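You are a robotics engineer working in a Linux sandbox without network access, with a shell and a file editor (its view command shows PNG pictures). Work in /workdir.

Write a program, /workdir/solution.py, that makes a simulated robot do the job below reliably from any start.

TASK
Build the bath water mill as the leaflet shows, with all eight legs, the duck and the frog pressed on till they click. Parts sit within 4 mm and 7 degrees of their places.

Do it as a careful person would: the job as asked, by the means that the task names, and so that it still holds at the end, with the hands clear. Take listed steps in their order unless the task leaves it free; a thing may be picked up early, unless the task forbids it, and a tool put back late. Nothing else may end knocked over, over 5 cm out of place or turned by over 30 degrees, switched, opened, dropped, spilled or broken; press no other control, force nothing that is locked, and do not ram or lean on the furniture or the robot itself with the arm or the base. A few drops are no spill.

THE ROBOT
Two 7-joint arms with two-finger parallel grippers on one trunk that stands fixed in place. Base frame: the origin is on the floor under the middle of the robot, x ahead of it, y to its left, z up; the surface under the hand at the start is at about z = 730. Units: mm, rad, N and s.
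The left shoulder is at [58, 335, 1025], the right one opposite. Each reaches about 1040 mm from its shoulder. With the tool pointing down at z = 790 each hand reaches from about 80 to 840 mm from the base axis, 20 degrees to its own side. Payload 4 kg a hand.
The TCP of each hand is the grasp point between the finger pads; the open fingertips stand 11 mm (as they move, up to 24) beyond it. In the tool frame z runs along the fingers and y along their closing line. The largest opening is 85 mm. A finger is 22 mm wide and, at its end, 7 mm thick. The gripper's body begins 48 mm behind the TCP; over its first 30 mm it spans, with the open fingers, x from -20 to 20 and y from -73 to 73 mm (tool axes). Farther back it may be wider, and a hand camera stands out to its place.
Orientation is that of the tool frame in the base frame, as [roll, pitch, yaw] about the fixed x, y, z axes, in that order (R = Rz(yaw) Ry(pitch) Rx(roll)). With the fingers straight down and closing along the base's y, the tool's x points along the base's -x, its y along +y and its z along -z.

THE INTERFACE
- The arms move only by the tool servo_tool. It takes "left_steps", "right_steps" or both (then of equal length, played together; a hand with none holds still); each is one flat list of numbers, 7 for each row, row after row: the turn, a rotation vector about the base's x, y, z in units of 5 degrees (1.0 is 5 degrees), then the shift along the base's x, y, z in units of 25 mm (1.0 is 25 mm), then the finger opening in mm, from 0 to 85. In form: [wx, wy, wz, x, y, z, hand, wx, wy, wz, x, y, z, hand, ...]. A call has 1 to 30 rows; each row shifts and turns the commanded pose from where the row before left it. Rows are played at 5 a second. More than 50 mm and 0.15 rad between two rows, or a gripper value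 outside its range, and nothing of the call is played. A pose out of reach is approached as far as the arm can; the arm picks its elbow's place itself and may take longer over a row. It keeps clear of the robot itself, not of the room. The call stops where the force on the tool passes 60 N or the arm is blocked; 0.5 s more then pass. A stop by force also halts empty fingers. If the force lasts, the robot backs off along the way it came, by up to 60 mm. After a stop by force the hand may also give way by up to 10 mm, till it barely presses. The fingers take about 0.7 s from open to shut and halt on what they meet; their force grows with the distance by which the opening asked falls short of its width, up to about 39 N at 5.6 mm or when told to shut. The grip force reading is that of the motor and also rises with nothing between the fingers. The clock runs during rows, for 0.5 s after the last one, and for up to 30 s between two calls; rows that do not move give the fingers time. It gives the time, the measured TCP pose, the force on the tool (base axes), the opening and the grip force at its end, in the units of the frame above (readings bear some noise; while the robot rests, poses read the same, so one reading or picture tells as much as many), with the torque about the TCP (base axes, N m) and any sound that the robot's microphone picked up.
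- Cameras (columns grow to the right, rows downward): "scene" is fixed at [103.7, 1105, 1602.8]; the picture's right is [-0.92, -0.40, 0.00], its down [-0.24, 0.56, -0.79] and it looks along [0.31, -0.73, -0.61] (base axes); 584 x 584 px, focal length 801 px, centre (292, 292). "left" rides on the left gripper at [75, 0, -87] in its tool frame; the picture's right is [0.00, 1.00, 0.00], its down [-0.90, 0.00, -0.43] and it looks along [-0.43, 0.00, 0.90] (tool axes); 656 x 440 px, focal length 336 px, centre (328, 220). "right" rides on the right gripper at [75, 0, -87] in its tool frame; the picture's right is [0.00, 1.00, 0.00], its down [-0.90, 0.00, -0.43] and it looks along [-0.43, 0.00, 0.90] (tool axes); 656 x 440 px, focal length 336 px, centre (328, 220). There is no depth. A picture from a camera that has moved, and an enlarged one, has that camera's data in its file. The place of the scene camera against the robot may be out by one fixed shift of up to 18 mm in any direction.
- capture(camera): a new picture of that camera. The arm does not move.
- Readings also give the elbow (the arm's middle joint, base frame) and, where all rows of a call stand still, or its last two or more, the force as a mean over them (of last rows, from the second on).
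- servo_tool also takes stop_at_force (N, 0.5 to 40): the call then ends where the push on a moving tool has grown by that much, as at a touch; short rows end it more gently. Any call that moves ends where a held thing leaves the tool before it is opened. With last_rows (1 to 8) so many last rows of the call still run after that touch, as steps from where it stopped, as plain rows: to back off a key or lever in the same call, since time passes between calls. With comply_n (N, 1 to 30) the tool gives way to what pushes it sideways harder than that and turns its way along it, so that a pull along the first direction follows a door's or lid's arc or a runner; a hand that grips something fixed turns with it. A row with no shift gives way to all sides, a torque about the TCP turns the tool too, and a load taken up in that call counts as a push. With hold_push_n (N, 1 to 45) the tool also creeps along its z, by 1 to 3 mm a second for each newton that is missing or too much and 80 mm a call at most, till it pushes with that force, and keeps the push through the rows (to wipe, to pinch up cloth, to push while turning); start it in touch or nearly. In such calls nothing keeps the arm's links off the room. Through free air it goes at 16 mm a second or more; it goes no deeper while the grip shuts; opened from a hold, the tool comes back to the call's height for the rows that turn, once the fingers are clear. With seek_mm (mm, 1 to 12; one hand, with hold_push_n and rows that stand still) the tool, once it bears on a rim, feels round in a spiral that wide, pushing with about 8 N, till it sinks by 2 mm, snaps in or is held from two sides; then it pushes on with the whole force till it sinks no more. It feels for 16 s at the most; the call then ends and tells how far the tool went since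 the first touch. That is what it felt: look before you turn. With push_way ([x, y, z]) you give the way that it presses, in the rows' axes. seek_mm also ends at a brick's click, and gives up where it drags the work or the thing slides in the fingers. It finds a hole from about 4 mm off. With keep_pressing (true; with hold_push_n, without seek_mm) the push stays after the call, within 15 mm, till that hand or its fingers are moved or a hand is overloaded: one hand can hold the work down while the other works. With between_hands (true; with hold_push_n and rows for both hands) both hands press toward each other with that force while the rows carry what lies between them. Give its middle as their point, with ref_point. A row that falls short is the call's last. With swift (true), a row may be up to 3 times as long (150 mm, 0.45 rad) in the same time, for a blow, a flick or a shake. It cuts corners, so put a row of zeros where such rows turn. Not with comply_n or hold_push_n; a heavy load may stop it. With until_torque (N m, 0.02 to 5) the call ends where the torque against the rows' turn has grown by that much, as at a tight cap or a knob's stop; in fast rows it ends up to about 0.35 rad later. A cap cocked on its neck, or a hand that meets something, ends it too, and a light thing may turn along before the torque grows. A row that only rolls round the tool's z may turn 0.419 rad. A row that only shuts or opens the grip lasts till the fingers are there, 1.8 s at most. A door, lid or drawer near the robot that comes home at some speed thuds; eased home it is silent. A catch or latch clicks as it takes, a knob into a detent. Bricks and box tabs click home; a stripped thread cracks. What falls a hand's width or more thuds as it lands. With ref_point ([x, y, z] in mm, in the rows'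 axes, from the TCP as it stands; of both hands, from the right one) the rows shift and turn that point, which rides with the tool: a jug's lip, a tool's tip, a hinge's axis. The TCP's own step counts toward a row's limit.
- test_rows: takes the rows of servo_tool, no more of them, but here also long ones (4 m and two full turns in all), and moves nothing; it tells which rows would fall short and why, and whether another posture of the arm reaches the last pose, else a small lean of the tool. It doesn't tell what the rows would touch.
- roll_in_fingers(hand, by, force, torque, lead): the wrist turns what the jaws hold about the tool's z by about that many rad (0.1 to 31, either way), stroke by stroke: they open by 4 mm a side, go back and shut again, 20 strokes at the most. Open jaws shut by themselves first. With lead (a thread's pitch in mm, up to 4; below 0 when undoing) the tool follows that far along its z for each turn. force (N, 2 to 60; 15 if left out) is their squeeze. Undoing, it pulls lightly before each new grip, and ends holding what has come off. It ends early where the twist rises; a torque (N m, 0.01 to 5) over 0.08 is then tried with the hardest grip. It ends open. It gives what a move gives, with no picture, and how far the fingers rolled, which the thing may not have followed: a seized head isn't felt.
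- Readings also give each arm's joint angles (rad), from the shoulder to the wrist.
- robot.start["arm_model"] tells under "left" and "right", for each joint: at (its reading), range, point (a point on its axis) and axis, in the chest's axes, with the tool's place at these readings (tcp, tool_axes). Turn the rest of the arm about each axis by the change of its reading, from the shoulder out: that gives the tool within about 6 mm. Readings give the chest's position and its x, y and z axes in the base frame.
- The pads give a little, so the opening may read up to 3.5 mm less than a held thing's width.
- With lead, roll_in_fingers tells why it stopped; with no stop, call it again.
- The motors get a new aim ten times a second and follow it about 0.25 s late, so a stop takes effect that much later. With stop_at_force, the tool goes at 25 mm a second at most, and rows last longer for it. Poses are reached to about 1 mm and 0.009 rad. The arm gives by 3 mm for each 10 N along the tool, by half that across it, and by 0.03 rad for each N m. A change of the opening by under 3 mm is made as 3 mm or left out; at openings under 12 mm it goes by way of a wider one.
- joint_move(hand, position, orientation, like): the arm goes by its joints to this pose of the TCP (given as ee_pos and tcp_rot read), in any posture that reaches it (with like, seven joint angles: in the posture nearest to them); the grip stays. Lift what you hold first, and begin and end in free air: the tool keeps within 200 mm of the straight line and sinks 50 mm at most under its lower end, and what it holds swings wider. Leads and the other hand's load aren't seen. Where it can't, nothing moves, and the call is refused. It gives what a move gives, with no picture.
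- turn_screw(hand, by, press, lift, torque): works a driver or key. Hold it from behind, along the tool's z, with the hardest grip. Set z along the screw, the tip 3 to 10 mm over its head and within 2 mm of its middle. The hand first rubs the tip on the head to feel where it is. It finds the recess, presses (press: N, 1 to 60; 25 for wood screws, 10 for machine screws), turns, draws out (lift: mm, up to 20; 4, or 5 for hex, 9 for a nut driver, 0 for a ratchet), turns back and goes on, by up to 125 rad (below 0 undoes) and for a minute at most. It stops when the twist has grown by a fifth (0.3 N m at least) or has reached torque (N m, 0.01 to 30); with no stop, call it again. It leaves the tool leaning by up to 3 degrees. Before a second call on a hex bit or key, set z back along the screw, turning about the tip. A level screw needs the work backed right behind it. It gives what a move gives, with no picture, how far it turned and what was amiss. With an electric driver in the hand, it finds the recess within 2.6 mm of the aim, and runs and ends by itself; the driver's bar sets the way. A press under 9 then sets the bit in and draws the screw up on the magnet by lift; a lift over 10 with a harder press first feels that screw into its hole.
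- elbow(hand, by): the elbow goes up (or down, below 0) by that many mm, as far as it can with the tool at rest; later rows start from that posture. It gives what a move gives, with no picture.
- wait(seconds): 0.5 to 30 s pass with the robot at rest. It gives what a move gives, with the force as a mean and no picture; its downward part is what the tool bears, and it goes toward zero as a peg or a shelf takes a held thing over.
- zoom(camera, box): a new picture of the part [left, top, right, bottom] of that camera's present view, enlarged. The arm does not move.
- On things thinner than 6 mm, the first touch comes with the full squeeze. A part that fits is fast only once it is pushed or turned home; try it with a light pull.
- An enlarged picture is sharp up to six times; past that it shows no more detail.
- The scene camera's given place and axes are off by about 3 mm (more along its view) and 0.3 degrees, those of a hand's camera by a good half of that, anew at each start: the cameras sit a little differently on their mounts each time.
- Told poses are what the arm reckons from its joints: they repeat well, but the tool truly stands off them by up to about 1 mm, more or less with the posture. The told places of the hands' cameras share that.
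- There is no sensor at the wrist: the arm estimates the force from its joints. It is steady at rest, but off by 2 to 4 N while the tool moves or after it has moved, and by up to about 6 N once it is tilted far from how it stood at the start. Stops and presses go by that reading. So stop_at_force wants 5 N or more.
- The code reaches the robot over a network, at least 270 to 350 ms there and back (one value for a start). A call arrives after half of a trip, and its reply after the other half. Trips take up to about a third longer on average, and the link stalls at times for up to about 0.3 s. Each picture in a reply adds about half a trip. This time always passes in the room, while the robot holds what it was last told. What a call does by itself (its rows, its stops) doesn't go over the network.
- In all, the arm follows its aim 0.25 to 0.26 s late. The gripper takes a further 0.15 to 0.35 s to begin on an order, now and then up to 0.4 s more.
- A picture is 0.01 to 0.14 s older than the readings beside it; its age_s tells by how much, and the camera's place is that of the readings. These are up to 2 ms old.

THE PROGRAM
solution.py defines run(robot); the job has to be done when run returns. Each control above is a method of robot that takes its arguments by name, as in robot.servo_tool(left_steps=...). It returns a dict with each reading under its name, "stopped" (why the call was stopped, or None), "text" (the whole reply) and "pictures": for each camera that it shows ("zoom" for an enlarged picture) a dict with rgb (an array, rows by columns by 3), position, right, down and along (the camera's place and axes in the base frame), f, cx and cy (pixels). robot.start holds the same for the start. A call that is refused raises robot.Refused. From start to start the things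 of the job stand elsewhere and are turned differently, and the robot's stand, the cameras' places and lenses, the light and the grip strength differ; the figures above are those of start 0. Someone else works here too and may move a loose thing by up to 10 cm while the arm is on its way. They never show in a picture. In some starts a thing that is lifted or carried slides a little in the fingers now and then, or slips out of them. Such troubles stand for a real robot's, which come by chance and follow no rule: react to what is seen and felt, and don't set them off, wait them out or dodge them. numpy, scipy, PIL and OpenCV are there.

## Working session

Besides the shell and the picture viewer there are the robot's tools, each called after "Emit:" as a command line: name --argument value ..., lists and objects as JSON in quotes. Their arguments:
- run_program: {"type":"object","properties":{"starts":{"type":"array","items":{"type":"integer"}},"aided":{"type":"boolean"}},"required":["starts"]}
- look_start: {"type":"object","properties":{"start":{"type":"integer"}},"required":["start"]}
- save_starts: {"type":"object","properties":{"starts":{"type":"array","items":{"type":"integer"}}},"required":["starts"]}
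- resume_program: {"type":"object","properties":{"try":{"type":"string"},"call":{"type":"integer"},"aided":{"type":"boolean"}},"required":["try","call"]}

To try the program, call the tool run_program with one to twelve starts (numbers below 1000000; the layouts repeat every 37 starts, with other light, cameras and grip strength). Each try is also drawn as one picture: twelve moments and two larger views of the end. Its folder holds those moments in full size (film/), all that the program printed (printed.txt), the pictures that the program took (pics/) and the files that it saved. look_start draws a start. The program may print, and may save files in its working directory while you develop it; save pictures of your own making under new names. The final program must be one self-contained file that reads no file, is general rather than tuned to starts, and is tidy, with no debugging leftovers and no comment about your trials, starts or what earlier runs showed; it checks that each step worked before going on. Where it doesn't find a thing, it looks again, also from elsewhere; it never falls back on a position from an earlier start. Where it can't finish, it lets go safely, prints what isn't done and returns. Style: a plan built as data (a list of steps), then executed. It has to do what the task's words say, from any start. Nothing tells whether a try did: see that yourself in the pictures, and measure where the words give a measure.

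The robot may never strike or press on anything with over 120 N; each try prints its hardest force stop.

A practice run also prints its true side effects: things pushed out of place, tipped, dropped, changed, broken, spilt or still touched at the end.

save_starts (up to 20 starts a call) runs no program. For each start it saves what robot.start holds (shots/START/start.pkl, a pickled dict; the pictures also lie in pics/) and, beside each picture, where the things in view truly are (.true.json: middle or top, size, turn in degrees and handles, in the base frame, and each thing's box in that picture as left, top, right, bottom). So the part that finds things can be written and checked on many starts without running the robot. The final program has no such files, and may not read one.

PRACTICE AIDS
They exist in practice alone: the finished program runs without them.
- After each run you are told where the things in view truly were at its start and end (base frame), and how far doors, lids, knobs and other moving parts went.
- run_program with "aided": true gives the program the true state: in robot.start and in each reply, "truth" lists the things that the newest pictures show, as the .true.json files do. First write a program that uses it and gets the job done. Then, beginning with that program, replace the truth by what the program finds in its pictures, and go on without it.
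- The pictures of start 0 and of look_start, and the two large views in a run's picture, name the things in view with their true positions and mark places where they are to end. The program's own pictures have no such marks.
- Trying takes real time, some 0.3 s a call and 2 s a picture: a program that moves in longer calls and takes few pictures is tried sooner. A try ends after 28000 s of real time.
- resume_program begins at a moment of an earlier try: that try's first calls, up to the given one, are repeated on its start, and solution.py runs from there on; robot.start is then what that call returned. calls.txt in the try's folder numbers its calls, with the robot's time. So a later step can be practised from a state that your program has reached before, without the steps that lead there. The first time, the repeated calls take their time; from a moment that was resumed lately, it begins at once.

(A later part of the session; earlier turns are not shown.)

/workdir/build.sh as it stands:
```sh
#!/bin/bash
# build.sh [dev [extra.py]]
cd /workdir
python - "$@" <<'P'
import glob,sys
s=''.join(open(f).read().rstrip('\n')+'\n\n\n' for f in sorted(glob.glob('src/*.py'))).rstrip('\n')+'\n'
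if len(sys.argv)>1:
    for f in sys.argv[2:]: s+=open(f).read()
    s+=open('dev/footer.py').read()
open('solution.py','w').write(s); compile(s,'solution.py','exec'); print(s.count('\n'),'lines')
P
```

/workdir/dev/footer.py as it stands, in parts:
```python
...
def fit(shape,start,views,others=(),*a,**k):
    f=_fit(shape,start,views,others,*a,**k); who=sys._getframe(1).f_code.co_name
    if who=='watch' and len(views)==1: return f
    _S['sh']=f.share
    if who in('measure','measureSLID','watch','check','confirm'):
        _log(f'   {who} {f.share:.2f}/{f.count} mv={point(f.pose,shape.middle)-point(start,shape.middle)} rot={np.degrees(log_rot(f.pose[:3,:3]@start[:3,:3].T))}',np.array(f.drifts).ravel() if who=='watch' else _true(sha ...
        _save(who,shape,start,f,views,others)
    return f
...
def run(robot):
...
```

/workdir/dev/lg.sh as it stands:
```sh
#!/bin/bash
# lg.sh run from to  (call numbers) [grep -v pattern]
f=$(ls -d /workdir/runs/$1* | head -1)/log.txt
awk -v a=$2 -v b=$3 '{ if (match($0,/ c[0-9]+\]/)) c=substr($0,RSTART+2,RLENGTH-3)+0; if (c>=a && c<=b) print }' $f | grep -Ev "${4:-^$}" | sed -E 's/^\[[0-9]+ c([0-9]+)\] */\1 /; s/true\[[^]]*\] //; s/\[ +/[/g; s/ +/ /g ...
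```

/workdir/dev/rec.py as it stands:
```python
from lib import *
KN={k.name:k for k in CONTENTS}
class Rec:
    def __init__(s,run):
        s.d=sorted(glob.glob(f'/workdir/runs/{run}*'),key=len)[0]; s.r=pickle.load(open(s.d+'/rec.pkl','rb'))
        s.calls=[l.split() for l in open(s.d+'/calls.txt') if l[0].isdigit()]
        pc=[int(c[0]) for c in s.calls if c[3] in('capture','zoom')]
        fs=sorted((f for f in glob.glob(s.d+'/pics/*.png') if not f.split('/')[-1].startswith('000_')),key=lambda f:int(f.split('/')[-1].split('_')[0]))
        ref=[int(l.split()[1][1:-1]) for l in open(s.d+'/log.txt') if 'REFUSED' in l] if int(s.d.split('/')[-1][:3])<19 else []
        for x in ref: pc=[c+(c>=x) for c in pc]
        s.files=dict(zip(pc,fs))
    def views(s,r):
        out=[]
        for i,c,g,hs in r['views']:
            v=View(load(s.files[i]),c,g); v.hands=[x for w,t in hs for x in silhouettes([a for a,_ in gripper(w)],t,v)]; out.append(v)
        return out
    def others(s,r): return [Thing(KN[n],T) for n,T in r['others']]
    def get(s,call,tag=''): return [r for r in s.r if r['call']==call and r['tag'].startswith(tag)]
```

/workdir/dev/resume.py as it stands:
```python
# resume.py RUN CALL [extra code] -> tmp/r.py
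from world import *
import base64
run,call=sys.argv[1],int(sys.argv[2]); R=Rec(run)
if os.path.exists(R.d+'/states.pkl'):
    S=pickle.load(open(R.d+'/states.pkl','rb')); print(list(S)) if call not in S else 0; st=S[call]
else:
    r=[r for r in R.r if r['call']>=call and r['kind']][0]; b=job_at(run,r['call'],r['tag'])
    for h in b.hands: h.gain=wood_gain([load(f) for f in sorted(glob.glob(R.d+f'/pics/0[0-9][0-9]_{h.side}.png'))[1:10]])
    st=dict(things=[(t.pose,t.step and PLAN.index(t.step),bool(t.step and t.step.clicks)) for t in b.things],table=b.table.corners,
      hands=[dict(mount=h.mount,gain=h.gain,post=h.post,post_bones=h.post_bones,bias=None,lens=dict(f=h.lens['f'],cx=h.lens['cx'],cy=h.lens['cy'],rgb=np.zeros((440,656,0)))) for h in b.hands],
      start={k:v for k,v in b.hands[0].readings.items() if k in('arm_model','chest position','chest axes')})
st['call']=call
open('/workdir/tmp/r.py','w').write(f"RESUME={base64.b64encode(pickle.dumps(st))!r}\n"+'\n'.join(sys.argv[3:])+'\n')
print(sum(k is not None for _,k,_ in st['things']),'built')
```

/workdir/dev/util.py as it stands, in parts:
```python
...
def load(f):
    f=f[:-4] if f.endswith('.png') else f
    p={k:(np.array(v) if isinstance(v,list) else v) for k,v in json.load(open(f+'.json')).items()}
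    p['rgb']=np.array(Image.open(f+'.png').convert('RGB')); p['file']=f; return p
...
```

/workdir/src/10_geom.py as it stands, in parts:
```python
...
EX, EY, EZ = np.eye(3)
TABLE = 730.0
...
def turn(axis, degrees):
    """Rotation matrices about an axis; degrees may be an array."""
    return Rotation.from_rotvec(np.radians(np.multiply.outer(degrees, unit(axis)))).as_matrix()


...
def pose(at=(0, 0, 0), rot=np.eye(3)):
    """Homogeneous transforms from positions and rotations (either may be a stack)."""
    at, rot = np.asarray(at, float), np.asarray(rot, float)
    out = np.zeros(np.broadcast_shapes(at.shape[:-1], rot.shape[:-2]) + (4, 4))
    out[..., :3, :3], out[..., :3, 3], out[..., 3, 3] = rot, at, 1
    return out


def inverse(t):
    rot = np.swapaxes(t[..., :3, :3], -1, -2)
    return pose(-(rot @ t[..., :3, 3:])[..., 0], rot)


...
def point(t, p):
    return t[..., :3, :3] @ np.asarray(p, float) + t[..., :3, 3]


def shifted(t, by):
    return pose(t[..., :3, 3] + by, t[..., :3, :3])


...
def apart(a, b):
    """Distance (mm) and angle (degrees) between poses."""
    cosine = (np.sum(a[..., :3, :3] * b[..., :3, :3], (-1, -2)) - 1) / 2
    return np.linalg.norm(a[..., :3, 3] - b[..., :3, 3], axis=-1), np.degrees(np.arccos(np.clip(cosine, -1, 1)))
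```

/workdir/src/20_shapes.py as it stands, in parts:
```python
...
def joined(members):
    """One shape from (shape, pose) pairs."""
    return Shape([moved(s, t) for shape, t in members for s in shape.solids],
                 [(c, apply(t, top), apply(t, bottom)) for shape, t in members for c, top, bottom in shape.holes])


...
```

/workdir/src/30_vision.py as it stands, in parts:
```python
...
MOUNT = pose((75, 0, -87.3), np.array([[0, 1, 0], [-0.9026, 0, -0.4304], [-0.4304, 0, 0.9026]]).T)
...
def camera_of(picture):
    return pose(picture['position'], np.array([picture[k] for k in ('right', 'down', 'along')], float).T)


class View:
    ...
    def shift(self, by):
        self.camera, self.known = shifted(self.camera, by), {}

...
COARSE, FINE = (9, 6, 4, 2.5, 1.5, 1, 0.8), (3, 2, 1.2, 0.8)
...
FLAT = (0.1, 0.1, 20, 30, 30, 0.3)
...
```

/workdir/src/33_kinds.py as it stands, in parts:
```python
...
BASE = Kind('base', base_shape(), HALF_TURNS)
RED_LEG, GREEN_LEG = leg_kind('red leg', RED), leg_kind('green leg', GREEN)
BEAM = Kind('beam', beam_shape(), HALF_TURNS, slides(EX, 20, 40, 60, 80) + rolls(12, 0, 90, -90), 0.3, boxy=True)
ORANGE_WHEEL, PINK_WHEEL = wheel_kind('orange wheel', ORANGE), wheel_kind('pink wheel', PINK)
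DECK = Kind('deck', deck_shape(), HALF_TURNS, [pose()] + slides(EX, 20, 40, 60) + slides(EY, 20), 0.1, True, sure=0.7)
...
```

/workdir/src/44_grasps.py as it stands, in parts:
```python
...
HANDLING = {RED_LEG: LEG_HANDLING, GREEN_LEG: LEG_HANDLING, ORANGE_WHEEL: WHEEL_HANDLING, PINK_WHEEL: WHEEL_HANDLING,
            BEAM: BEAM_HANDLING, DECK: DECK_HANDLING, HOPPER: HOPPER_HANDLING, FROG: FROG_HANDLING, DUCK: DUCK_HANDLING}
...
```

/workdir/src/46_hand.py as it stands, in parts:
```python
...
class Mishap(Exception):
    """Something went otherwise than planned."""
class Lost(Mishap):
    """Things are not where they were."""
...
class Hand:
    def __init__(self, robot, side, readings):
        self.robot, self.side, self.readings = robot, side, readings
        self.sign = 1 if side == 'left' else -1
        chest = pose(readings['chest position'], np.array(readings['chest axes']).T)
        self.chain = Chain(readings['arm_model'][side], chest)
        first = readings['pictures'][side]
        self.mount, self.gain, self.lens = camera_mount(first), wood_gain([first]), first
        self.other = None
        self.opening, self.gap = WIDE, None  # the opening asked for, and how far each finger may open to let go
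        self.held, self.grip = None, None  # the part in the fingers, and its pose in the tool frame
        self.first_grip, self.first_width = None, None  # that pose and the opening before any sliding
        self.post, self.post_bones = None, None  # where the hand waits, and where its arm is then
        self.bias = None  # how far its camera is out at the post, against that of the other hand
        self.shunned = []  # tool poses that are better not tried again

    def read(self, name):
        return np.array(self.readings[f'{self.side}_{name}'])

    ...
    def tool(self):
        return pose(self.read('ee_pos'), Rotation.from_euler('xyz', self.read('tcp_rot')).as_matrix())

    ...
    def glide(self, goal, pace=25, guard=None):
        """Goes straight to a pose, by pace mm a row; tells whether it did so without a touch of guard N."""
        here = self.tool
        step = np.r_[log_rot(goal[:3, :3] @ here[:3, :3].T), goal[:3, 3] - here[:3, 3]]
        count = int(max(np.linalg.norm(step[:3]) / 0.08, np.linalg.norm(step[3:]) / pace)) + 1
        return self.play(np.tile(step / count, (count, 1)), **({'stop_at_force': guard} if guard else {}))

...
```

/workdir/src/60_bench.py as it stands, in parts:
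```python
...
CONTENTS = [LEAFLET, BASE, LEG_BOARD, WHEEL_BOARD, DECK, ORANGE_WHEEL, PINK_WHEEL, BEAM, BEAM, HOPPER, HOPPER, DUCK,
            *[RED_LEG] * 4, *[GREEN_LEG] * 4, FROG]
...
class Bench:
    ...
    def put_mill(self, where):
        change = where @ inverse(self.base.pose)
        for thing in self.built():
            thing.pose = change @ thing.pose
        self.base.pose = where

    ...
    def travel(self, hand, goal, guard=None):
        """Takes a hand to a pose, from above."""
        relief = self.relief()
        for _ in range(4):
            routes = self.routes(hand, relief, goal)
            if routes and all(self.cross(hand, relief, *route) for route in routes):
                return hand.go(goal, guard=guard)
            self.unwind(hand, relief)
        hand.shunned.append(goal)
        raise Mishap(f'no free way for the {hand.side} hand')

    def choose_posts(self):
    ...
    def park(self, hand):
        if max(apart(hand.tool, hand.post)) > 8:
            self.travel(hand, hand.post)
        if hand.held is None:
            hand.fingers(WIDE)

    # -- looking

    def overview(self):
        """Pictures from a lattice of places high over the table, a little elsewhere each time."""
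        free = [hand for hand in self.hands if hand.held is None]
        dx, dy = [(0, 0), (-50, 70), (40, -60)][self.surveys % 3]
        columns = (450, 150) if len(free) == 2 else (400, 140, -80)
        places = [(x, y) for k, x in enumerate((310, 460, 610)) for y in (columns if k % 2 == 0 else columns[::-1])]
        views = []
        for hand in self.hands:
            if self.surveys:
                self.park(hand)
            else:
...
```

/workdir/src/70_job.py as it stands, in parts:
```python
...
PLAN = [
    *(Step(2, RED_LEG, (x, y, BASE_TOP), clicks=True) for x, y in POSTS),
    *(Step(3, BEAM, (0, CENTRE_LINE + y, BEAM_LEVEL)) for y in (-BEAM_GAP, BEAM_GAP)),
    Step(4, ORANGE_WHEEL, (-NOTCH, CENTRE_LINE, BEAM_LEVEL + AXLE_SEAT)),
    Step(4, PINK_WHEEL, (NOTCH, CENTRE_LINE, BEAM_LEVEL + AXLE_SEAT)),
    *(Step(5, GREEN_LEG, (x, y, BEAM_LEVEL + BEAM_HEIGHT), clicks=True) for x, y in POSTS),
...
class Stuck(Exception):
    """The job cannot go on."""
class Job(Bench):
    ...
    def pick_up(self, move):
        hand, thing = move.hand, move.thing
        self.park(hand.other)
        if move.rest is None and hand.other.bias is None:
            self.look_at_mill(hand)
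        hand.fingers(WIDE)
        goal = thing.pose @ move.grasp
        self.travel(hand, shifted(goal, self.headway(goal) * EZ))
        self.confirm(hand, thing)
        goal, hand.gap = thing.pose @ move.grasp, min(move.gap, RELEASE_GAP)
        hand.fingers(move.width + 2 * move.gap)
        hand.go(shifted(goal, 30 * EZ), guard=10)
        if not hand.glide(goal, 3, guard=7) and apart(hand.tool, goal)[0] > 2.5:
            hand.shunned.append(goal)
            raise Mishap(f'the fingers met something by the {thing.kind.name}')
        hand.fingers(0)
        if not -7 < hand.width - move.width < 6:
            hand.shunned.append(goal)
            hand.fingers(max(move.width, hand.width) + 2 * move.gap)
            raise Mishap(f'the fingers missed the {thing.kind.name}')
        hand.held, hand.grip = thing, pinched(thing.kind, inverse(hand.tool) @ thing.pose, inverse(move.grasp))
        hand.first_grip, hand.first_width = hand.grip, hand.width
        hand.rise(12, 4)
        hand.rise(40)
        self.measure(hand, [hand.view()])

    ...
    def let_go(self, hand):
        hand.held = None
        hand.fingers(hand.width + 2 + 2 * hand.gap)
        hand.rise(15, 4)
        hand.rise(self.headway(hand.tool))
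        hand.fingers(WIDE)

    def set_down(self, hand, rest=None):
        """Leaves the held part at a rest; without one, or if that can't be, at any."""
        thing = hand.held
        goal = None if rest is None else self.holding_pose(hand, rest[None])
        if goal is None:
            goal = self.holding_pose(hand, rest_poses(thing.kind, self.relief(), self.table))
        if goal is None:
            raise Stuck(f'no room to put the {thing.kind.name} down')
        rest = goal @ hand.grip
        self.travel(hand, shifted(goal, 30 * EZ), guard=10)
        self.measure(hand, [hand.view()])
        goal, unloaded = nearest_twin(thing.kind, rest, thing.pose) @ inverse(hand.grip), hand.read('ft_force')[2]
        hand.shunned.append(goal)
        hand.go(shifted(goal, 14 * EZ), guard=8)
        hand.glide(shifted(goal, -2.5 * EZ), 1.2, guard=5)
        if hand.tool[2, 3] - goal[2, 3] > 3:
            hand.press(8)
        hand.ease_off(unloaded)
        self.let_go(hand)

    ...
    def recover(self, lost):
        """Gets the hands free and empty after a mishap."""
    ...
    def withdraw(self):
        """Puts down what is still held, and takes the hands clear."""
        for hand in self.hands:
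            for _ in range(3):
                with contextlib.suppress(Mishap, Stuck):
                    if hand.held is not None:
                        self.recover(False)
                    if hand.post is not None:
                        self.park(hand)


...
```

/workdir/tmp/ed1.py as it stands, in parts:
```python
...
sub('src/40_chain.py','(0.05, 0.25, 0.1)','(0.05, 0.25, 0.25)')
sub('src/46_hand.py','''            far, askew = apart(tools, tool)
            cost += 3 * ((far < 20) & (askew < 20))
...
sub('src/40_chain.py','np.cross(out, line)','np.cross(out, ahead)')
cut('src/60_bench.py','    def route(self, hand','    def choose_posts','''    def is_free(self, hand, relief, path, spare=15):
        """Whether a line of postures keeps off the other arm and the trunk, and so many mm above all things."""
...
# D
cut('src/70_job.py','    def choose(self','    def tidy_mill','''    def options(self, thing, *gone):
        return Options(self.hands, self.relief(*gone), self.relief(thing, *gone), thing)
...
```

```bash
cd /workdir; cat > dev/al.py <<'P'
# replay of watches: alignment error of variants
from rec import *
import re
def logd(R):
    out={}
    for l in open(R.d+'/log.txt'):
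        m=re.match(r'\[\d+ c(\d+)\]\s+(measure\w*|check) .*true\[(.*)\] d=\[(.*?)\]',l)
        if m: out.setdefault((int(m[1]),m[2][:5]),np.array(m[4].split(),float))
    return out
def std(views,shape,others,start,held,bias,dz=1,slack=(0.7,0.4),reaches=FINE,zs=.3,depth=.004,dxy=1):
    views[1].shift(0 if bias is None else bias)
    f=fit(shape,start,views[1:],others,FLAT)
    if not held: f=fit(shape,f.pose,views,others,FLAT,COARSE[1:],slack=(0.5,3 if bias is None else 1))
    else: f=fit(shape,f.pose,views,others,FLAT[:5]+(zs,),reaches,slack=slack,depth=depth)
    d0=f.drifts[0]*(dxy,dxy,dz)
    views[1].shift(d0-f.drifts[1])
    for v,d in zip(views,f.doubts): v.doubt=d+.15**2*np.eye(3)
    if not held: bias=(0 if bias is None else bias)+d0-f.drifts[1]
    return shifted(f.pose,d0),bias,f
def kept(kind,tool,start,views,others):
    spread=np.array((0.7,1.0,0.7,2,0.6,2) if HANDLING[kind].flat else (3,3,3,1.5,1,1.5))
    return fit(kind.shape,start,views,others,spread,COARSE,tool[:3,:3],slack=0.2,depth=0.005)
def plain(**k):
    def g(views,shape,others,start,bias,part):
        base,bias,f=std(views,shape,others,start,part is not None,bias,**k)
        return base,bias,f,part and kept(*part[:3],views,part[3])
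    return g
def replay(run,V):
    R=Rec(run); S=pickle.load(open(R.d+'/states.pkl','rb')); D=logd(R); bias={n:{} for n in V}; out=[]
    W=[r for r in R.r if r['tag']=='watch']
    for i,r in enumerate(W):
        c=r['call']; a=max(k for k in S if k<c); st=S[a]; m=R.get(c,'measure'); m=m[0] if m else None
        if m:
            if m['tag']!='measure': continue
            ms=[w['call'] for w in W if max(k for k in S if k<w['call'])==a and R.get(w['call'],'measure')]
            ck=[x for x in R.r if x['tag']=='check' and x['call']>c and max(k for k in S if k<x['call'])==a]
            if c not in (ms[0],ms[-1]): continue
        base=st['things'][1][0]
        rigid=[(CONTENTS[j].shape,inverse(base)@T) for j,(T,k,_) in enumerate(st['things']) if j==1 or (k is not None and PLAN[k].clicks)]
        shape=joined(rigid); others=R.others(r); side=[int('right' in R.files[v[0]].split('/')[-1]) for v in r['views']]
        views=R.views(r)
        if 'zoom' in R.files[r['views'][1][0]].split('/')[-1]: side[1]=1-side[0]
        raw=[camera_of(load(R.files[v[0]]))@inverse(MOUNT)@st['hands'][s]['mount'] for v,s in zip(r['views'],side)]
        row=dict(run=run,call=c,kind=m and m['kind'])
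        for n,g in V.items():
            for v,cam in zip(views,raw): v.camera,v.known,v.doubt=cam,{},None
            part=m and (KN[m['kind']],r['views'][0][3][0][1],m['start'],R.others(m))
            B,b,f,p=g(views,shape,others,shifted(r['start'],(TABLE-r['start'][2,3])*EZ),bias[n].get(side[1]),part); bias[n][side[1]]=b
            if m and (c,'measu') in D:
                kind=KN[m['kind']]; true=point(m['pose'],kind.shape.middle)-D[c,'measu']
                step=min((s for s in PLAN if s.kind is kind),key=lambda s:apart(B@s.seat,p.pose)[0])
                if ck and (ck[0]['call'],'check') in D: seat=point(ck[0]['pose'],kind.shape.middle)-D[ck[0]['call'],'check']
                else: seat=point(pose((430,100,730),turn(EZ,-5))@step.seat,kind.shape.middle) if run.endswith('58') else None
                if seat is not None:
                    e=(point(p.pose,kind.shape.middle)-true)-(point(B@step.seat,kind.shape.middle)-seat)
                    row[n]=np.r_[inverse(B)[:3,:3]@e,f.share,p.share]
        if len(row)>3: out.append(row)
    return out
def report(rows,names):
    for kinds in (('red leg','green leg'),('beam',),('orange wheel','pink wheel'),('deck',),('hopper',),('frog','duck')):
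        for n in names:
            E=np.array([r[n] for r in rows if r['kind'] in kinds and n in r])
            if len(E): h=np.linalg.norm(E[:,:2],axis=1); print(f'{kinds[0]:13}{n:8} n={len(E)} rms {np.sqrt((h**2).mean()):.2f} p90 {np.percentile(h,90):.2f} max {h.max():.1f} >2.5:{(h>2.5).sum()} z {E[:,2].mean():.1f}±{E[:,2].std():.1f} share {E[:,3].mean():.2f} {E[:,4].mean():.2f}')
RUNS=[d.split('/')[-1] for d in sorted(glob.glob('/workdir/runs/02[234]_*'))]
def main(V,name,runs=RUNS):
    import multiprocessing as mp
    global _V; _V=V
    with mp.Pool(2) as P: rows=sum(P.map(_one,runs,1),[])
    pickle.dump(rows,open(f'/workdir/tmp/al_{name}.pkl','wb')); report(rows,V); return rows
def _one(run): return replay(run,_V)
P
cat > dev/al1.py <<'P'
from al import *
V=dict(A=plain(),B=plain(dz=0))
t=time.time(); rows=main(V,'t',['024_start58','024_start86']); print(time.time()-t)
for r in rows:
    print(r['run'][-2:],r['call'],r['kind'],*[r[n] for n in V])
P
cd dev; OMP_NUM_THREADS=1 python al1.py
```

```text
red leg      A        n=31 rms 1.18 p90 1.40 max 4.8 >2.5:1 z 0.2±0.6 share 0.83 0.73
red leg      B        n=31 rms 0.78 p90 1.05 max 1.5 >2.5:0 z 0.1±0.5 share 0.84 0.75
beam         A        n=8 rms 0.73 p90 1.01 max 1.5 >2.5:0 z 0.5±0.4 share 0.87 0.86
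beam         B        n=8 rms 0.98 p90 1.49 max 1.8 >2.5:0 z 0.6±0.5 share 0.87 0.85
orange wheel A        n=8 rms 1.15 p90 1.49 max 1.7 >2.5:0 z -1.1±0.8 share 0.82 0.66
orange wheel B        n=8 rms 1.12 p90 1.40 max 1.5 >2.5:0 z -1.1±0.9 share 0.82 0.67
deck         A        n=4 rms 5.92 p90 8.78 max 9.6 >2.5:2 z -1.4±1.8 share 0.66 0.82
deck         B        n=4 rms 2.24 p90 3.23 max 3.6 >2.5:1 z -0.9±1.0 share 0.68 0.81
hopper       A        n=4 rms 0.82 p90 1.08 max 1.2 >2.5:0 z -1.2±0.3 share 0.79 0.71
hopper       B        n=4 rms 1.04 p90 1.33 max 1.3 >2.5:0 z -1.3±0.4 share 0.80 0.71
22.393441915512085
58 93 red leg [-0.58  0.55 -0.3   0.73  0.76] [-0.48  0.93 -0.83  0.71  0.74]
58 96 red leg [ 0.04  1.01 -1.23  0.78  0.76] [ 0.03  0.81 -1.1   0.77  0.76]
58 134 red leg [-0.38  0.64  0.32  0.93  0.89] [-0.36  0.7  -0.4   0.93  0.9 ]
58 137 red leg [-0.04  0.01 -0.23  0.94  0.84] [ 0.05  0.07 -1.02  0.96  0.86]
58 179 red leg [ 0.05 -0.32 -1.31  0.91  0.68] [ 0.09  0.87 -0.42  0.91  0.69]
58 191 red leg [-0.26 -0.52 -1.01  0.92  0.7 ] [-0.2   0.62 -0.07  0.94  0.7 ]
58 269 red leg [ 0.71 -1.38  0.35  0.83  0.68] [0.7  0.19 0.75 0.93 0.74]
58 275 red leg [ 0.24 -4.84  0.41  0.76  0.52] [ 0.52 -0.02 -0.3   0.9   0.74]
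58 314 beam [-0.35  0.27 -0.17  0.92  0.85] [-0.31  0.03 -0.05  0.92  0.84]
58 317 beam [0.32 0.34 0.76 0.86 0.8 ] [0.33 0.23 0.84 0.86 0.8 ]
58 349 beam [ 0.08  0.68 -0.12  0.97  0.9 ] [ 0.06  0.71 -0.15  0.97  0.89]
58 355 beam [0.2  0.11 0.63 0.96 0.86] [0.2  0.09 0.65 0.96 0.86]
58 390 orange wheel [ 0.64 -0.58 -0.45  0.89  0.86] [ 0.62 -0.67 -0.47  0.89  0.86]
58 396 orange wheel [-0.07 -1.01 -2.3   0.91  0.79] [-0.1  -1.12 -2.26  0.91  0.83]
58 428 pink wheel [ 1.22 -0.14 -2.23  0.92  0.47] [ 0.96 -0.06 -2.56  0.92  0.47]
58 437 pink wheel [ 1.66  0.17 -1.11  0.89  0.48] [ 0.79  0.18 -1.64  0.9   0.51]
58 473 green leg [0.   0.07 0.49 0.82 0.89] [0.09 0.08 0.64 0.82 0.89]
58 482 green leg [-0.13  0.65  0.83  0.85  0.84] [-0.01  0.67  1.04  0.85  0.83]
58 524 green leg [-0.28  0.24  1.18  0.89  0.79] [-0.2   0.46  0.84  0.89  0.78]
58 527 green leg [-0.43  0.02  1.7   0.94  0.74] [-0.37  0.23  0.86  0.92  0.77]
58 569 green leg [0.65 0.11 1.1  0.88 0.73] [0.64 0.18 0.7  0.88 0.8 ]
58 641 green leg [-0.34 -1.19 -0.    0.78  0.75] [-0.3  -0.81  0.19  0.81  0.76]
58 647 green leg [-0.35 -0.82  0.1   0.74  0.73] [-0.28 -0.64  0.03  0.79  0.73]
58 683 deck [ 2.62 -6.4  -4.56  0.56  0.8 ] [ 1.51 -1.93 -1.92  0.59  0.79]
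58 722 deck [ 1.44 -9.47 -0.86  0.54  0.53] [ 1.06 -3.4  -1.92  0.59  0.51]
86 138 red leg [ 1.35  0.62 -0.13  0.95  0.47] [ 1.37  0.63 -0.14  0.95  0.48]
86 141 red leg [0.75 0.53 0.11 0.95 0.53] [0.62 0.61 0.09 0.95 0.54]
86 179 red leg [ 0.93 -0.68  0.08  0.82  0.72] [ 1.19 -0.57 -0.06  0.83  0.74]
86 185 red leg [ 0.42 -1.34  0.17  0.82  0.69] [ 0.7  -1.24  0.09  0.81  0.67]
86 233 red leg [-0.52 -0.25  0.38  0.9   0.93] [-0.57 -0.22  0.17  0.91  0.93]
86 239 red leg [-0.33 -0.92  0.24  0.89  0.82] [-0.4  -0.87  0.    0.9   0.81]
86 344 red leg [-0.31  0.12  0.4   0.76  0.81] [0.09 0.08 0.05 0.77 0.72]
86 347 red leg [0.08 0.28 0.11 0.81 0.74] [ 0.23  0.29 -0.36  0.81  0.75]
86 387 beam [ 0.45 -0.68  0.91  0.81  0.83] [ 1.03 -0.91  1.25  0.82  0.83]
86 393 beam [ 1.44 -0.27  0.23  0.81  0.82] [ 1.74 -0.34  0.4   0.81  0.82]
86 425 beam [-0.38  0.45  0.82  0.79  0.9 ] [-0.87  0.5   0.82  0.8   0.88]
86 428 beam [-0.41  0.05  0.97  0.84  0.89] [-0.88  0.06  1.01  0.85  0.88]
86 463 orange wheel [-0.31 -0.82 -1.35  0.75  0.64] [-1.11 -0.82 -0.82  0.75  0.66]
86 472 orange wheel [-0.11 -0.34 -1.19  0.78  0.67] [-0.83 -0.36 -0.73  0.78  0.66]
86 504 pink wheel [-0.61  1.11 -0.51  0.69  0.69] [-0.64  1.07 -0.61  0.69  0.68]
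86 507 pink wheel [-0.82  1.15  0.01  0.7   0.67] [-0.94  1.11  0.    0.68  0.68]
86 540 green leg [0.11 0.34 0.73 0.66 0.82] [-0.17  0.32  0.67  0.66  0.82]
86 543 green leg [-0.12  0.15  0.81  0.72  0.82] [-0.38  0.12  0.75  0.72  0.82]
86 584 green leg [-0.24 -0.41  0.53  0.77  0.72] [-0.08 -0.57  0.6   0.77  0.73]
86 590 green leg [-0.39 -0.82  0.69  0.7   0.78] [-0.39 -0.95  0.71  0.7   0.8 ]
86 626 green leg [-0.01 -0.63  0.05  0.8   0.7 ] [-0.05 -0.58 -0.06  0.8   0.7 ]
86 632 green leg [ 0.69 -0.7   0.49  0.76  0.65] [ 0.64 -0.71  0.35  0.77  0.63]
86 672 green leg [ 0.78  0.18 -0.44  0.88  0.57] [ 0.79  0.11 -0.05  0.88  0.69]
86 687 green leg [0.16 0.01 0.2  0.87 0.71] [ 0.17 -0.03  0.38  0.87  0.72]
86 726 deck [-0.78  0.35 -0.15  0.8   0.97] [-0.89  0.39  0.08  0.79  0.97]
86 729 deck [-0.37  0.21 -0.11  0.75  0.98] [-0.51  0.26  0.08  0.75  0.98]
86 760 hopper [ 0.27  0.53 -0.96  0.84  0.83] [ 0.49  0.45 -1.04  0.84  0.83]
86 763 hopper [ 0.28  0.44 -1.66  0.84  0.77] [ 0.39  0.41 -1.76  0.84  0.77]
86 800 hopper [ 0.76 -0.34 -1.09  0.75  0.68] [ 1.29 -0.34 -1.57  0.77  0.68]
86 809 hopper [ 1.18  0.07 -0.91  0.72  0.58] [ 1.32  0.09 -0.82  0.74  0.58]
```

```bash
cd /workdir; cat > dev/al1.py <<'P'
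from al import *
def joint(obs=1.0,**k):
    def g(views,shape,others,start,bias,part):
        base,bias,f=std(views,shape,others,start,part is not None,bias,**k)
        if part is None: return base,bias,f,None
        views[1].doubt=views[1].doubt+obs**2*np.eye(3)
        p=kept(*part[:3],views,part[3])
        views[1].shift(-p.drifts[1]); views[1].doubt=p.doubts[1]+.15**2*np.eye(3); views[0].doubt=None
        f=fit(shape,shifted(base,(TABLE-base[2,3])*EZ),views,others,FLAT,COARSE[2:],slack=(0.7,0.4),depth=.004)
        views[1].shift(-f.drifts[1])
        for v,d in zip(views,f.doubts): v.doubt=d+.15**2*np.eye(3)
        p=kept(*part[:3],views,part[3])
        return shifted(f.pose,f.drifts[0]*(1,1,0)),bias,f,p
    return g
V=dict(A=plain(),B=plain(dz=0),Bc=plain(dz=0,reaches=COARSE[1:]),Bs=plain(dz=0,reaches=COARSE[1:],slack=(0.7,1.0)),Bx=plain(dz=0,dxy=0.5),Z=plain(zs=1.5),J=joint(dz=0))
t=time.time(); rows=main(V,'a'); print(time.time()-t)
P
cd dev; OMP_NUM_THREADS=1 python al1.py > ../tmp/al1.txt 2>&1; cat ../tmp/al1.txt
```

```text
Still running in the background as job /tmp/bash_jobs.1000/e5a0db4dcac9 (pid 9295).
```

```bash
cd /workdir; cat /tmp/bash_jobs.1000/e5a0db4dcac9/rc 2>/dev/null; ps aux | grep al1.py | grep -v grep | head; cat tmp/al1.txt
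```

```text
0
red leg      A        n=428 rms 1.03 p90 1.35 max 6.5 >2.5:8 z 0.4±0.9 share 0.86 0.69
red leg      B        n=428 rms 0.84 p90 1.26 max 3.1 >2.5:3 z 0.4±0.7 share 0.86 0.70
red leg      Bc       n=428 rms 0.83 p90 1.24 max 3.1 >2.5:3 z 0.4±0.7 share 0.86 0.70
red leg      Bs       n=428 rms 0.84 p90 1.27 max 3.2 >2.5:3 z 0.4±0.7 share 0.87 0.70
red leg      Bx       n=428 rms 0.85 p90 1.27 max 3.1 >2.5:4 z 0.4±0.7 share 0.86 0.70
red leg      Z        n=428 rms 0.94 p90 1.35 max 6.0 >2.5:5 z 0.4±0.8 share 0.86 0.70
red leg      J        n=428 rms 0.96 p90 1.51 max 3.6 >2.5:6 z 0.2±0.7 share 0.86 0.71
beam         A        n=108 rms 0.99 p90 1.26 max 5.4 >2.5:2 z 0.6±0.6 share 0.84 0.83
beam         B        n=108 rms 0.74 p90 1.22 max 1.8 >2.5:0 z 0.7±0.4 share 0.84 0.83
beam         Bc       n=108 rms 0.75 p90 1.23 max 1.8 >2.5:0 z 0.7±0.5 share 0.84 0.83
beam         Bs       n=108 rms 0.77 p90 1.20 max 2.0 >2.5:0 z 0.7±0.5 share 0.84 0.83
beam         Bx       n=108 rms 0.73 p90 1.17 max 1.8 >2.5:0 z 0.7±0.5 share 0.84 0.83
beam         Z        n=108 rms 0.85 p90 1.26 max 3.3 >2.5:1 z 0.6±0.5 share 0.84 0.83
beam         J        n=108 rms 0.84 p90 1.30 max 2.4 >2.5:0 z 0.5±0.5 share 0.84 0.84
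orange wheel A        n=108 rms 0.92 p90 1.27 max 3.2 >2.5:2 z -0.7±0.8 share 0.84 0.67
orange wheel B        n=108 rms 0.91 p90 1.36 max 2.1 >2.5:0 z -0.7±0.7 share 0.84 0.67
orange wheel Bc       n=108 rms 0.90 p90 1.37 max 2.1 >2.5:0 z -0.7±0.7 share 0.84 0.67
orange wheel Bs       n=108 rms 0.91 p90 1.32 max 2.4 >2.5:0 z -0.7±0.7 share 0.84 0.67
orange wheel Bx       n=108 rms 0.90 p90 1.38 max 2.1 >2.5:0 z -0.7±0.7 share 0.84 0.67
orange wheel Z        n=108 rms 0.86 p90 1.30 max 1.9 >2.5:0 z -0.8±0.7 share 0.84 0.67
orange wheel J        n=108 rms 1.06 p90 1.43 max 3.2 >2.5:2 z -0.9±0.6 share 0.83 0.68
deck         A        n=54 rms 1.81 p90 1.42 max 9.6 >2.5:2 z 0.8±0.9 share 0.81 0.91
deck         B        n=54 rms 1.14 p90 1.71 max 3.6 >2.5:2 z 0.8±0.7 share 0.81 0.91
deck         Bc       n=54 rms 1.05 p90 1.54 max 2.8 >2.5:1 z 0.9±0.5 share 0.82 0.91
deck         Bs       n=54 rms 1.08 p90 1.74 max 2.9 >2.5:2 z 0.9±0.6 share 0.82 0.91
deck         Bx       n=54 rms 1.14 p90 1.69 max 3.6 >2.5:2 z 0.8±0.7 share 0.81 0.91
deck         Z        n=54 rms 1.55 p90 1.68 max 7.7 >2.5:2 z 0.8±0.8 share 0.81 0.91
deck         J        n=54 rms 1.14 p90 1.43 max 3.4 >2.5:2 z 0.7±0.7 share 0.81 0.91
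hopper       A        n=105 rms 1.05 p90 1.21 max 5.0 >2.5:3 z -0.7±0.5 share 0.82 0.75
hopper       B        n=105 rms 0.84 p90 1.22 max 2.4 >2.5:0 z -0.8±0.5 share 0.83 0.75
hopper       Bc       n=105 rms 0.84 p90 1.26 max 2.5 >2.5:0 z -0.8±0.5 share 0.83 0.75
hopper       Bs       n=105 rms 0.86 p90 1.28 max 2.5 >2.5:1 z -0.8±0.5 share 0.83 0.75
hopper       Bx       n=105 rms 0.84 p90 1.27 max 2.4 >2.5:0 z -0.8±0.5 share 0.83 0.76
hopper       Z        n=105 rms 0.89 p90 1.20 max 3.7 >2.5:2 z -0.8±0.5 share 0.82 0.75
hopper       J        n=105 rms 1.06 p90 1.58 max 3.6 >2.5:3 z -1.0±0.4 share 0.82 0.77
820.5274908542633
```

```bash
cd /workdir; cp -r src old/src_ctx8a; cat dev/ed.py; grep -n "FINE" src/*; python - <<'P'
import sys; sys.path.insert(0,'dev')
from ed import *
import re
def rep(f,a,b):
    s=open(f).read(); assert s.count(a)==1,(f,a,s.count(a)); open(f,'w').write(s.replace(a,b))
rep('src/60_bench.py','''        if hand.held is None:
            slack = (0.5, 3 if observer.bias is None else 1)
            found = fit(shape, found.pose, views, others, FLAT, COARSE[1:], slack=slack)
        else:
            found = fit(shape, found.pose, views, others, FLAT, FINE, slack=(0.7, 0.4), depth=0.004)
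        if found.share < 0.45:
            raise Lost('the mill is not where it was')
        views[1].shift(found.drifts[0] - found.drifts[1])
        for view, doubt in zip(views, found.doubts):
            view.doubt = doubt + 0.15 ** 2 * np.eye(3)
        if hand.held is None:
            observer.bias = (0 if observer.bias is None else observer.bias) + found.drifts[0] - found.drifts[1]
        self.put_mill(shifted(found.pose, found.drifts[0]))
''','''        if hand.held is None:
            slack, depth = (0.5, 3 if observer.bias is None else 1), 0.012
        else:
            slack, depth = (0.7, 0.4), 0.004
        found = fit(shape, found.pose, views, others, FLAT, COARSE[1:], slack=slack, depth=depth)
        if found.share < 0.45:
            raise Lost('the mill is not where it was')
        aside = found.drifts[0] * (1, 1, 0)  # the mill's height is known better than any view tells it
        views[1].shift(aside - found.drifts[1])
        for view, doubt in zip(views, found.doubts):
            view.doubt = doubt + 0.15 ** 2 * np.eye(3)
        if hand.held is None:
            observer.bias = (0 if observer.bias is None else observer.bias) + aside - found.drifts[1]
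        self.put_mill(shifted(found.pose, aside))
''')
rep('src/70_job.py','''        """Leaves the held part at a rest; without one, or if that can't be, at any."""''','''        """Leaves the held part at a rest; without one, or if that can't be, at any; else where it came from."""''')
rep('src/70_job.py','''            raise Stuck(f'no room to put the {thing.kind.name} down')
''','''            goal = hand.source @ inverse(hand.grip)
''')
rep('src/70_job.py','''        hand.first_grip, hand.first_width = hand.grip, hand.width
''','''        hand.first_grip, hand.first_width, hand.source = hand.grip, hand.width, thing.pose
''')
rep('src/70_job.py','''        hand.shunned.append(goal)
        raise Mishap(f'the {thing.kind.name} does not go onto its seat')''','''        hand.shunned.append(goal)
        hand.other.bias = None
        raise Mishap(f'the {thing.kind.name} does not go onto its seat')''')
rep('src/46_hand.py','''        self.post, self.post_bones''','''        self.source = None  # where the held part lay
        self.post, self.post_bones''')
P
grep -n "FINE" src/*; grep -n "Stuck" src/*
```

```text
def sub(f,a,b,n=None):
    f='/workdir/'+f; s=open(f).read(); assert a in s,(f,a); open(f,'w').write(s.replace(a,b) if n is None else s.replace(a,b,n))
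def cut(f,a,b,new=''):
    f='/workdir/'+f; s=open(f).read(); i=s.index(a); j=s.index(b,i+1); open(f,'w').write(s[:i]+new+s[j:])
src/30_vision.py:189:COARSE, FINE = (9, 6, 4, 2.5, 1.5, 1, 0.8), (3, 2, 1.2, 0.8)
src/60_bench.py:245:            found = fit(shape, found.pose, views, others, FLAT, FINE, slack=(0.7, 0.4), depth=0.004)
src/30_vision.py:189:COARSE, FINE = (9, 6, 4, 2.5, 1.5, 1, 0.8), (3, 2, 1.2, 0.8)
src/70_job.py:29:class Stuck(Exception):
src/70_job.py:320:            raise Stuck('the base is not to be found')
src/70_job.py:328:                raise Stuck(f'the {step.kind.name} would not go on')
src/70_job.py:342:                with contextlib.suppress(Mishap, Stuck):
src/70_job.py:353:    except (Stuck, Mishap) as trouble:
```

```bash
cd /workdir; python - <<'P'
def rep(f,a,b):
    s=open(f).read(); assert s.count(a)==1,(f,a,s.count(a)); open(f,'w').write(s.replace(a,b))
rep('src/30_vision.py','COARSE, FINE = (9, 6, 4, 2.5, 1.5, 1, 0.8), (3, 2, 1.2, 0.8)','COARSE = (9, 6, 4, 2.5, 1.5, 1, 0.8)')
rep('dev/al.py','import re\n','import re\nFINE=(3,2,1.2,.8)\n')
rep('src/70_job.py','''        """Puts down what is still held, and takes the hands clear."""
        for hand in self.hands:
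            for _ in range(3):
                with contextlib.suppress(Mishap, Stuck):
                    if hand.held is not None:
                        self.recover(False)
''','''        """Puts down what is still held, in the end on whatever is under it, and takes the hands clear."""
        for hand in self.hands:
            for attempt in range(4):
                with contextlib.suppress(Mishap):
                    if hand.held is not None and attempt < 2:
                        self.recover(False)
                    elif hand.held is not None:
                        below = shifted(hand.tool, (TABLE - hand.tool[2, 3]) * EZ)
                        if not hand.glide(below, 4, guard=6):
                            self.let_go(hand)
''')
P
cd dev; python resume.py 024_start58 612 "
_so=Job.slide_on
_cnt=[0]
def _s2(s,h,g,seek):
    if h.held.kind is DECK and _cnt[0]<3:
        _cnt[0]+=1; return False
    return _so(s,h,g,seek)
Job.slide_on=_s2
"; cd ..; ./build.sh dev tmp/r.py
```

```text
11 built
2152 lines
```

Emit:
resume_program --try "024_start58" --call 612 --aided true

```text
start 58: the program ran to its end; ended at 1891 s after 351 calls; force stops 0; side effects: none; picture: runs/025_start58/film.png
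truly, at the start (base frame, mm): water mill base middle [430.0, 99.0, 744.0], turned -5.0 degrees; yellow notched beam middle [499.0, 381.0, 755.0], turned -86.0 degrees; yellow notched beam middle [567.0, 333.0, 755.0], turned 87.0 degrees; orange paddle wheel middle [493.0, -122.0, 774.0], turned -88.0 degrees; pink paddle wheel middle [497.0, -228.0, 774.0], turned -88.0 degrees; white mill deck middle [601.0, -200.0, 764.0], turned -88.0 degrees; blue mill hopper middle [410.0, -142.0, 755.0], turned 50.0 degrees; blue mill hopper middle [373.0, -209.0, 766.0], turned -88.0 degrees; red mill leg middle [304.0, 568.0, 741.0], turned 131.0 degrees; green mill leg middle [438.0, 437.0, 748.0], turned 61.0 degrees; red mill leg middle [446.0, 369.0, 748.0], turned -87.0 degrees; green mill leg middle [410.0, 521.0, 740.0], turned 94.0 degrees; red mill leg middle [354.0, 353.0, 748.0], turned 35.0 degrees; green mill leg middle [432.0, 348.0, 768.0], turned -86.0 degrees; red mill leg middle [337.0, 294.0, 746.0], turned 113.0 degrees; green mill leg middle [432.0, 256.0, 748.0], turned 37.0 degrees
truly, at the end (base frame, mm): water mill base middle [428.0, 100.0, 744.0], turned -5.0 degrees; yellow notched beam middle [426.0, 84.0, 813.0], turned 175.0 degrees; yellow notched beam middle [433.0, 155.0, 813.0], turned 175.0 degrees; orange paddle wheel middle [387.0, 123.0, 812.0], turned 175.0 degrees; pink paddle wheel middle [472.0, 117.0, 812.0], turned -5.0 degrees; white mill deck middle [430.0, 120.0, 888.0], turned 175.0 degrees; blue mill hopper middle [372.0, 125.0, 887.0], turned -144.0 degrees; blue mill hopper middle [488.0, 113.0, 887.0], turned -29.0 degrees; red mill leg middle [332.0, 92.0, 777.0], turned 33.0 degrees; green mill leg middle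 [521.0, 75.0, 851.0], turned -130.0 degrees; red mill leg middle [521.0, 75.0, 777.0], turned -34.0 degrees; green mill leg middle [332.0, 92.0, 851.0], turned 49.0 degrees; red mill leg middle [338.0, 164.0, 777.0], turned -57.0 degrees; green mill leg middle [528.0, 147.0, 851.0], turned 83.0 degrees; green mill leg middle [338.0, 164.0, 851.0], turned 44.0 degrees; yellow duck figure middle [430.0, 120.0, 920.0], turned -5.0 degrees
6 done; Step 6: the deck does not go onto its seat. The mill is built.  frog 0.76 yaw -2.0 base -0.2 [1890 c963] END real 339
```

```bash
cd /workdir; W=150 dev/lg.sh 025_start58 660 800 'shut|confirm' | head -70
```

```text
660 watch 0.82/517 mv=[1.1 -0.7 -0.1] rot=[0 -0 0] [1.2 1.1 -3.9 -1.1 0.3 -0.2]
660 check 0.90/202 mv=[-0 -1 -0.9] rot=[0.3 0 1.6] d=[-0.1 2.6 -1.9] tilt=0 yaw=49.0
660 check 0.70/109 mv=[0.1 -0.8 -3.2] rot=[1 -0.2 0.5] d=[-0.4 4.2 -2.8] tilt=11 yaw=175.0
660 check 0.40/77 mv=[0.1 0.2 -1.1] rot=[0.1 -0 -0.4] d=[0.3 3.5 -0.7] tilt=11 yaw=-5.0
660 DONE green leg local [-95 -16.9 88.6] err [1.3 0.3] todo 5 cpu 5 real 54
666 inspect-refine deck 0.99/559 mv=[-0.9 -2.6 -2 ] turn=2 z=[-0.0, 0.0, 1.0] d=[1.6 1.4 -1.1] tilt=0 yaw=-88.0
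666 MOVE deck: right deck at [602.6 -198.6 762.9] z1.0 cost 0.0 w24 gap 10.0 tilt 0 lean 0 rest None
678 measure 0.81/196 mv=[-0.3 0.4 -1.8] rot=[-0.1 0.2 0.1] d=[-2 0.6 -2.6] tilt=0 yaw=-88.0
683 watch 0.83/527 mv=[0.3 -2.6 -0.5] rot=[-0 -0 0.1] [0.1 -2.9 -1.5 -0.1 2.2 0.4]
683 measure 0.81/403 mv=[0.1 1.6 1.4] rot=[0.1 -0.2 -0.2] d=[-0.4 -0.2 -0.5] tilt=0 yaw=-5.0
686 watch 0.80/529 mv=[0.3 -2.6 -0.5] rot=[-0 -0 0.1] [0.2 -2.9 -1.6 -0.2 2.6 0.7]
686 measure 0.80/416 mv=[0.5 1.2 0.2] rot=[-0 -0.3 -0.1] d=[0.1 -0.5 -0.3] tilt=0 yaw=-5.0
689 watch 0.82/534 mv=[0.3 -2.6 -0.5] rot=[-0 -0 0.1] [0.2 -2.9 -1.4 -0.2 2.5 0.5]
689 measure 0.78/415 mv=[0.4 1.3 0.6] rot=[-0 -0.2 -0.2] d=[0 -0.7 -0.3] tilt=0 yaw=-5.0
692 watch 0.80/531 mv=[0.3 -2.6 -0.5] rot=[-0 -0 0.1] [0.1 -2.9 -1.5 -0.2 2.6 0.7]
692 measure 0.83/407 mv=[0.1 1.8 1 ] rot=[-0.1 -0.3 -0 ] d=[-0.2 -0.5 0.1] tilt=0 yaw=-5.0
695 watch 0.81/530 mv=[0.3 -2.6 -0.5] rot=[-0 -0 0.1] [0.2 -2.9 -1.7 -0.2 2.4 0.5]
695 measure 0.81/416 mv=[0 1.5 0.7] rot=[-0.1 -0.2 -0.1] d=[-0.4 0 -0.6] tilt=0 yaw=-5.0
698 watch 0.81/534 mv=[0.2 -2.5 -0.5] rot=[-0 -0 0.1] [0 -2.8 -1.6 -0.2 2.5 0.6]
698 measure 0.75/408 mv=[0.3 1.4 1.3] rot=[-0 -0.2 -0.2] d=[-0.4 -0.1 -0.2] tilt=0 yaw=-5.0
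701 watch 0.83/523 mv=[0.3 -2.5 -0.5] rot=[-0 -0 0.1] [0.2 -2.8 -1.5 -0.2 2.4 0.5]
701 measure 0.81/411 mv=[0.4 1.6 1.2] rot=[0 -0.3 -0.1] d=[-0.5 0.1 -0.4] tilt=0 yaw=-5.0
704 watch 0.81/529 mv=[0.3 -2.5 -0.5] rot=[-0 -0 0.1] [0.2 -2.8 -1.5 -0.2 2.6 0.7]
704 measure 0.80/416 mv=[-0 1.1 0.3] rot=[-0.1 -0.1 -0.1] d=[-0.1 -0.2 0.1] tilt=0 yaw=-5.0
Step 6: the deck does not go onto its seat.
707 measure 0.94/168 mv=[0 1.2 -1.3] rot=[-0.3 -0.2 -0.1] d=[0.3 -0.7 -2.2] tilt=0 yaw=-5.0
710 measure 0.80/196 mv=[-0.6 0.2 -1.2] rot=[-0.1 0.2 -0.1] d=[-2.1 0.7 -2 ] tilt=0 yaw=-88.0
712 let go at [599.8 -198.6 779.9] F [0 -1.2 4.8] part [196.7 -281.5 16.2]
724 inspect-refine deck 0.99/555 mv=[1.3 0.1 3.4] turn=0 z=[-0.0, -0.0, 1.0] d=[-1.5 0.7 1.2] tilt=0 yaw=-88.0
724 MOVE deck: right deck at [600.5 -198.3 765.2] z1.0 cost 0.0 w24 gap 10.0 tilt 0 lean 0 rest None
728 watch 0.83/866 mv=[-2.3 -1.9 -0 ] rot=[-0.1 -0 0.1] [-0.7 0.3 -1.1 2.3 0.9 -0.8]
740 measure 0.96/170 mv=[-1.1 -0.9 -2.9] rot=[0 0.1 -0.1] d=[-1.5 -0.1 -2.4] tilt=0 yaw=-88.0
744 watch 0.80/472 mv=[0 0.9 0.1] rot=[0 0 0] [0.2 0.9 -0.6 0 -1.6 -0.9]
744 measure 0.80/383 mv=[-1.1 1.5 -2.9] rot=[0.2 0.1 2.9] d=[-1.4 2.1 0.3] tilt=0 yaw=178.0
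747 watch 0.83/451 mv=[0.1 0.9 0.1] rot=[-0 -0 0.1] [0.4 1 -0.3 -0 -1.6 -0.8]
747 measure 0.83/385 mv=[-1.3 1.7 -3.2] rot=[0.2 0 2.9] d=[-1.5 2.2 0.2] tilt=1 yaw=175.0
748 let go at [429 120.2 909.2] F [-0.8 -1 1.5] part [-0.4 19.9 140.4]
756 watch 0.80/465 mv=[-0.2 1.6 0.1] rot=[0 -0 0] [-0.3 0.4 -1.6 0.2 -1.9 -0.4]
756 check 0.86/486 mv=[-0.5 -0 0.5] rot=[-0.2 -0.1 -0.3] d=[-3.5 2.3 -0 ] tilt=0 yaw=174.0
756 DONE deck local [-0.5 19.9 139.8] err [0.7 0.4] todo 4 cpu 18 real 140
766 inspect-refine hopper 0.89/241 mv=[-1 -4.7 1 ] turn=4 z=[-0.0, -0.0, 1.0] d=[0.2 -1 -0.7] tilt=0 yaw=-88.0
766 MOVE hopper: left hopper at [373.2 -210 765.3] z1.0 cost 0.2 w54 gap 10.0 tilt 15 lean 15 rest None
779 measure 0.89/74 mv=[-0.2 0.1 -0.7] rot=[0.1 -0.1 -0 ] d=[0.1 -0.4 -1.3] tilt=1 yaw=-88.0
784 watch 0.72/623 mv=[0 -0.2 0 ] rot=[-0 -0.1 -0.1] [0.3 -0.1 0.2 -0.1 0 0.1]
784 measure 0.84/185 mv=[0.5 0.3 -0.1] rot=[-0.1 0.3 -0 ] d=[0.7 0.5 -1.1] tilt=1 yaw=-29.0
787 watch 0.90/499 mv=[0.1 -0.3 0.1] rot=[-0 -0 -0] [0.3 -0.1 0.3 -0.1 -0 0.1]
787 measure 0.78/177 mv=[0.4 -0.4 0 ] rot=[-0.3 -0.2 -0 ] d=[0.9 0.1 -1.2] tilt=0 yaw=-29.0
788 let go at [488.3 115 915.4] F [-0.8 -3.7 -0.9] part [58.1 19.8 131.9]
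796 watch 0.89/510 mv=[0.5 -0.1 -0 ] rot=[-0 -0 -0] [0.2 -0 0.3 -0.5 -0.1 0.1]
796 check 0.74/212 mv=[0.5 -0.3 -1.1] rot=[-2 -0.4 -0.1] d=[1.9 -0.4 -0.8] tilt=0 yaw=-29.0
796 DONE hopper local [58.8 18.9 130 ] err [1.7 2 ] todo 3 cpu 21 real 175
```

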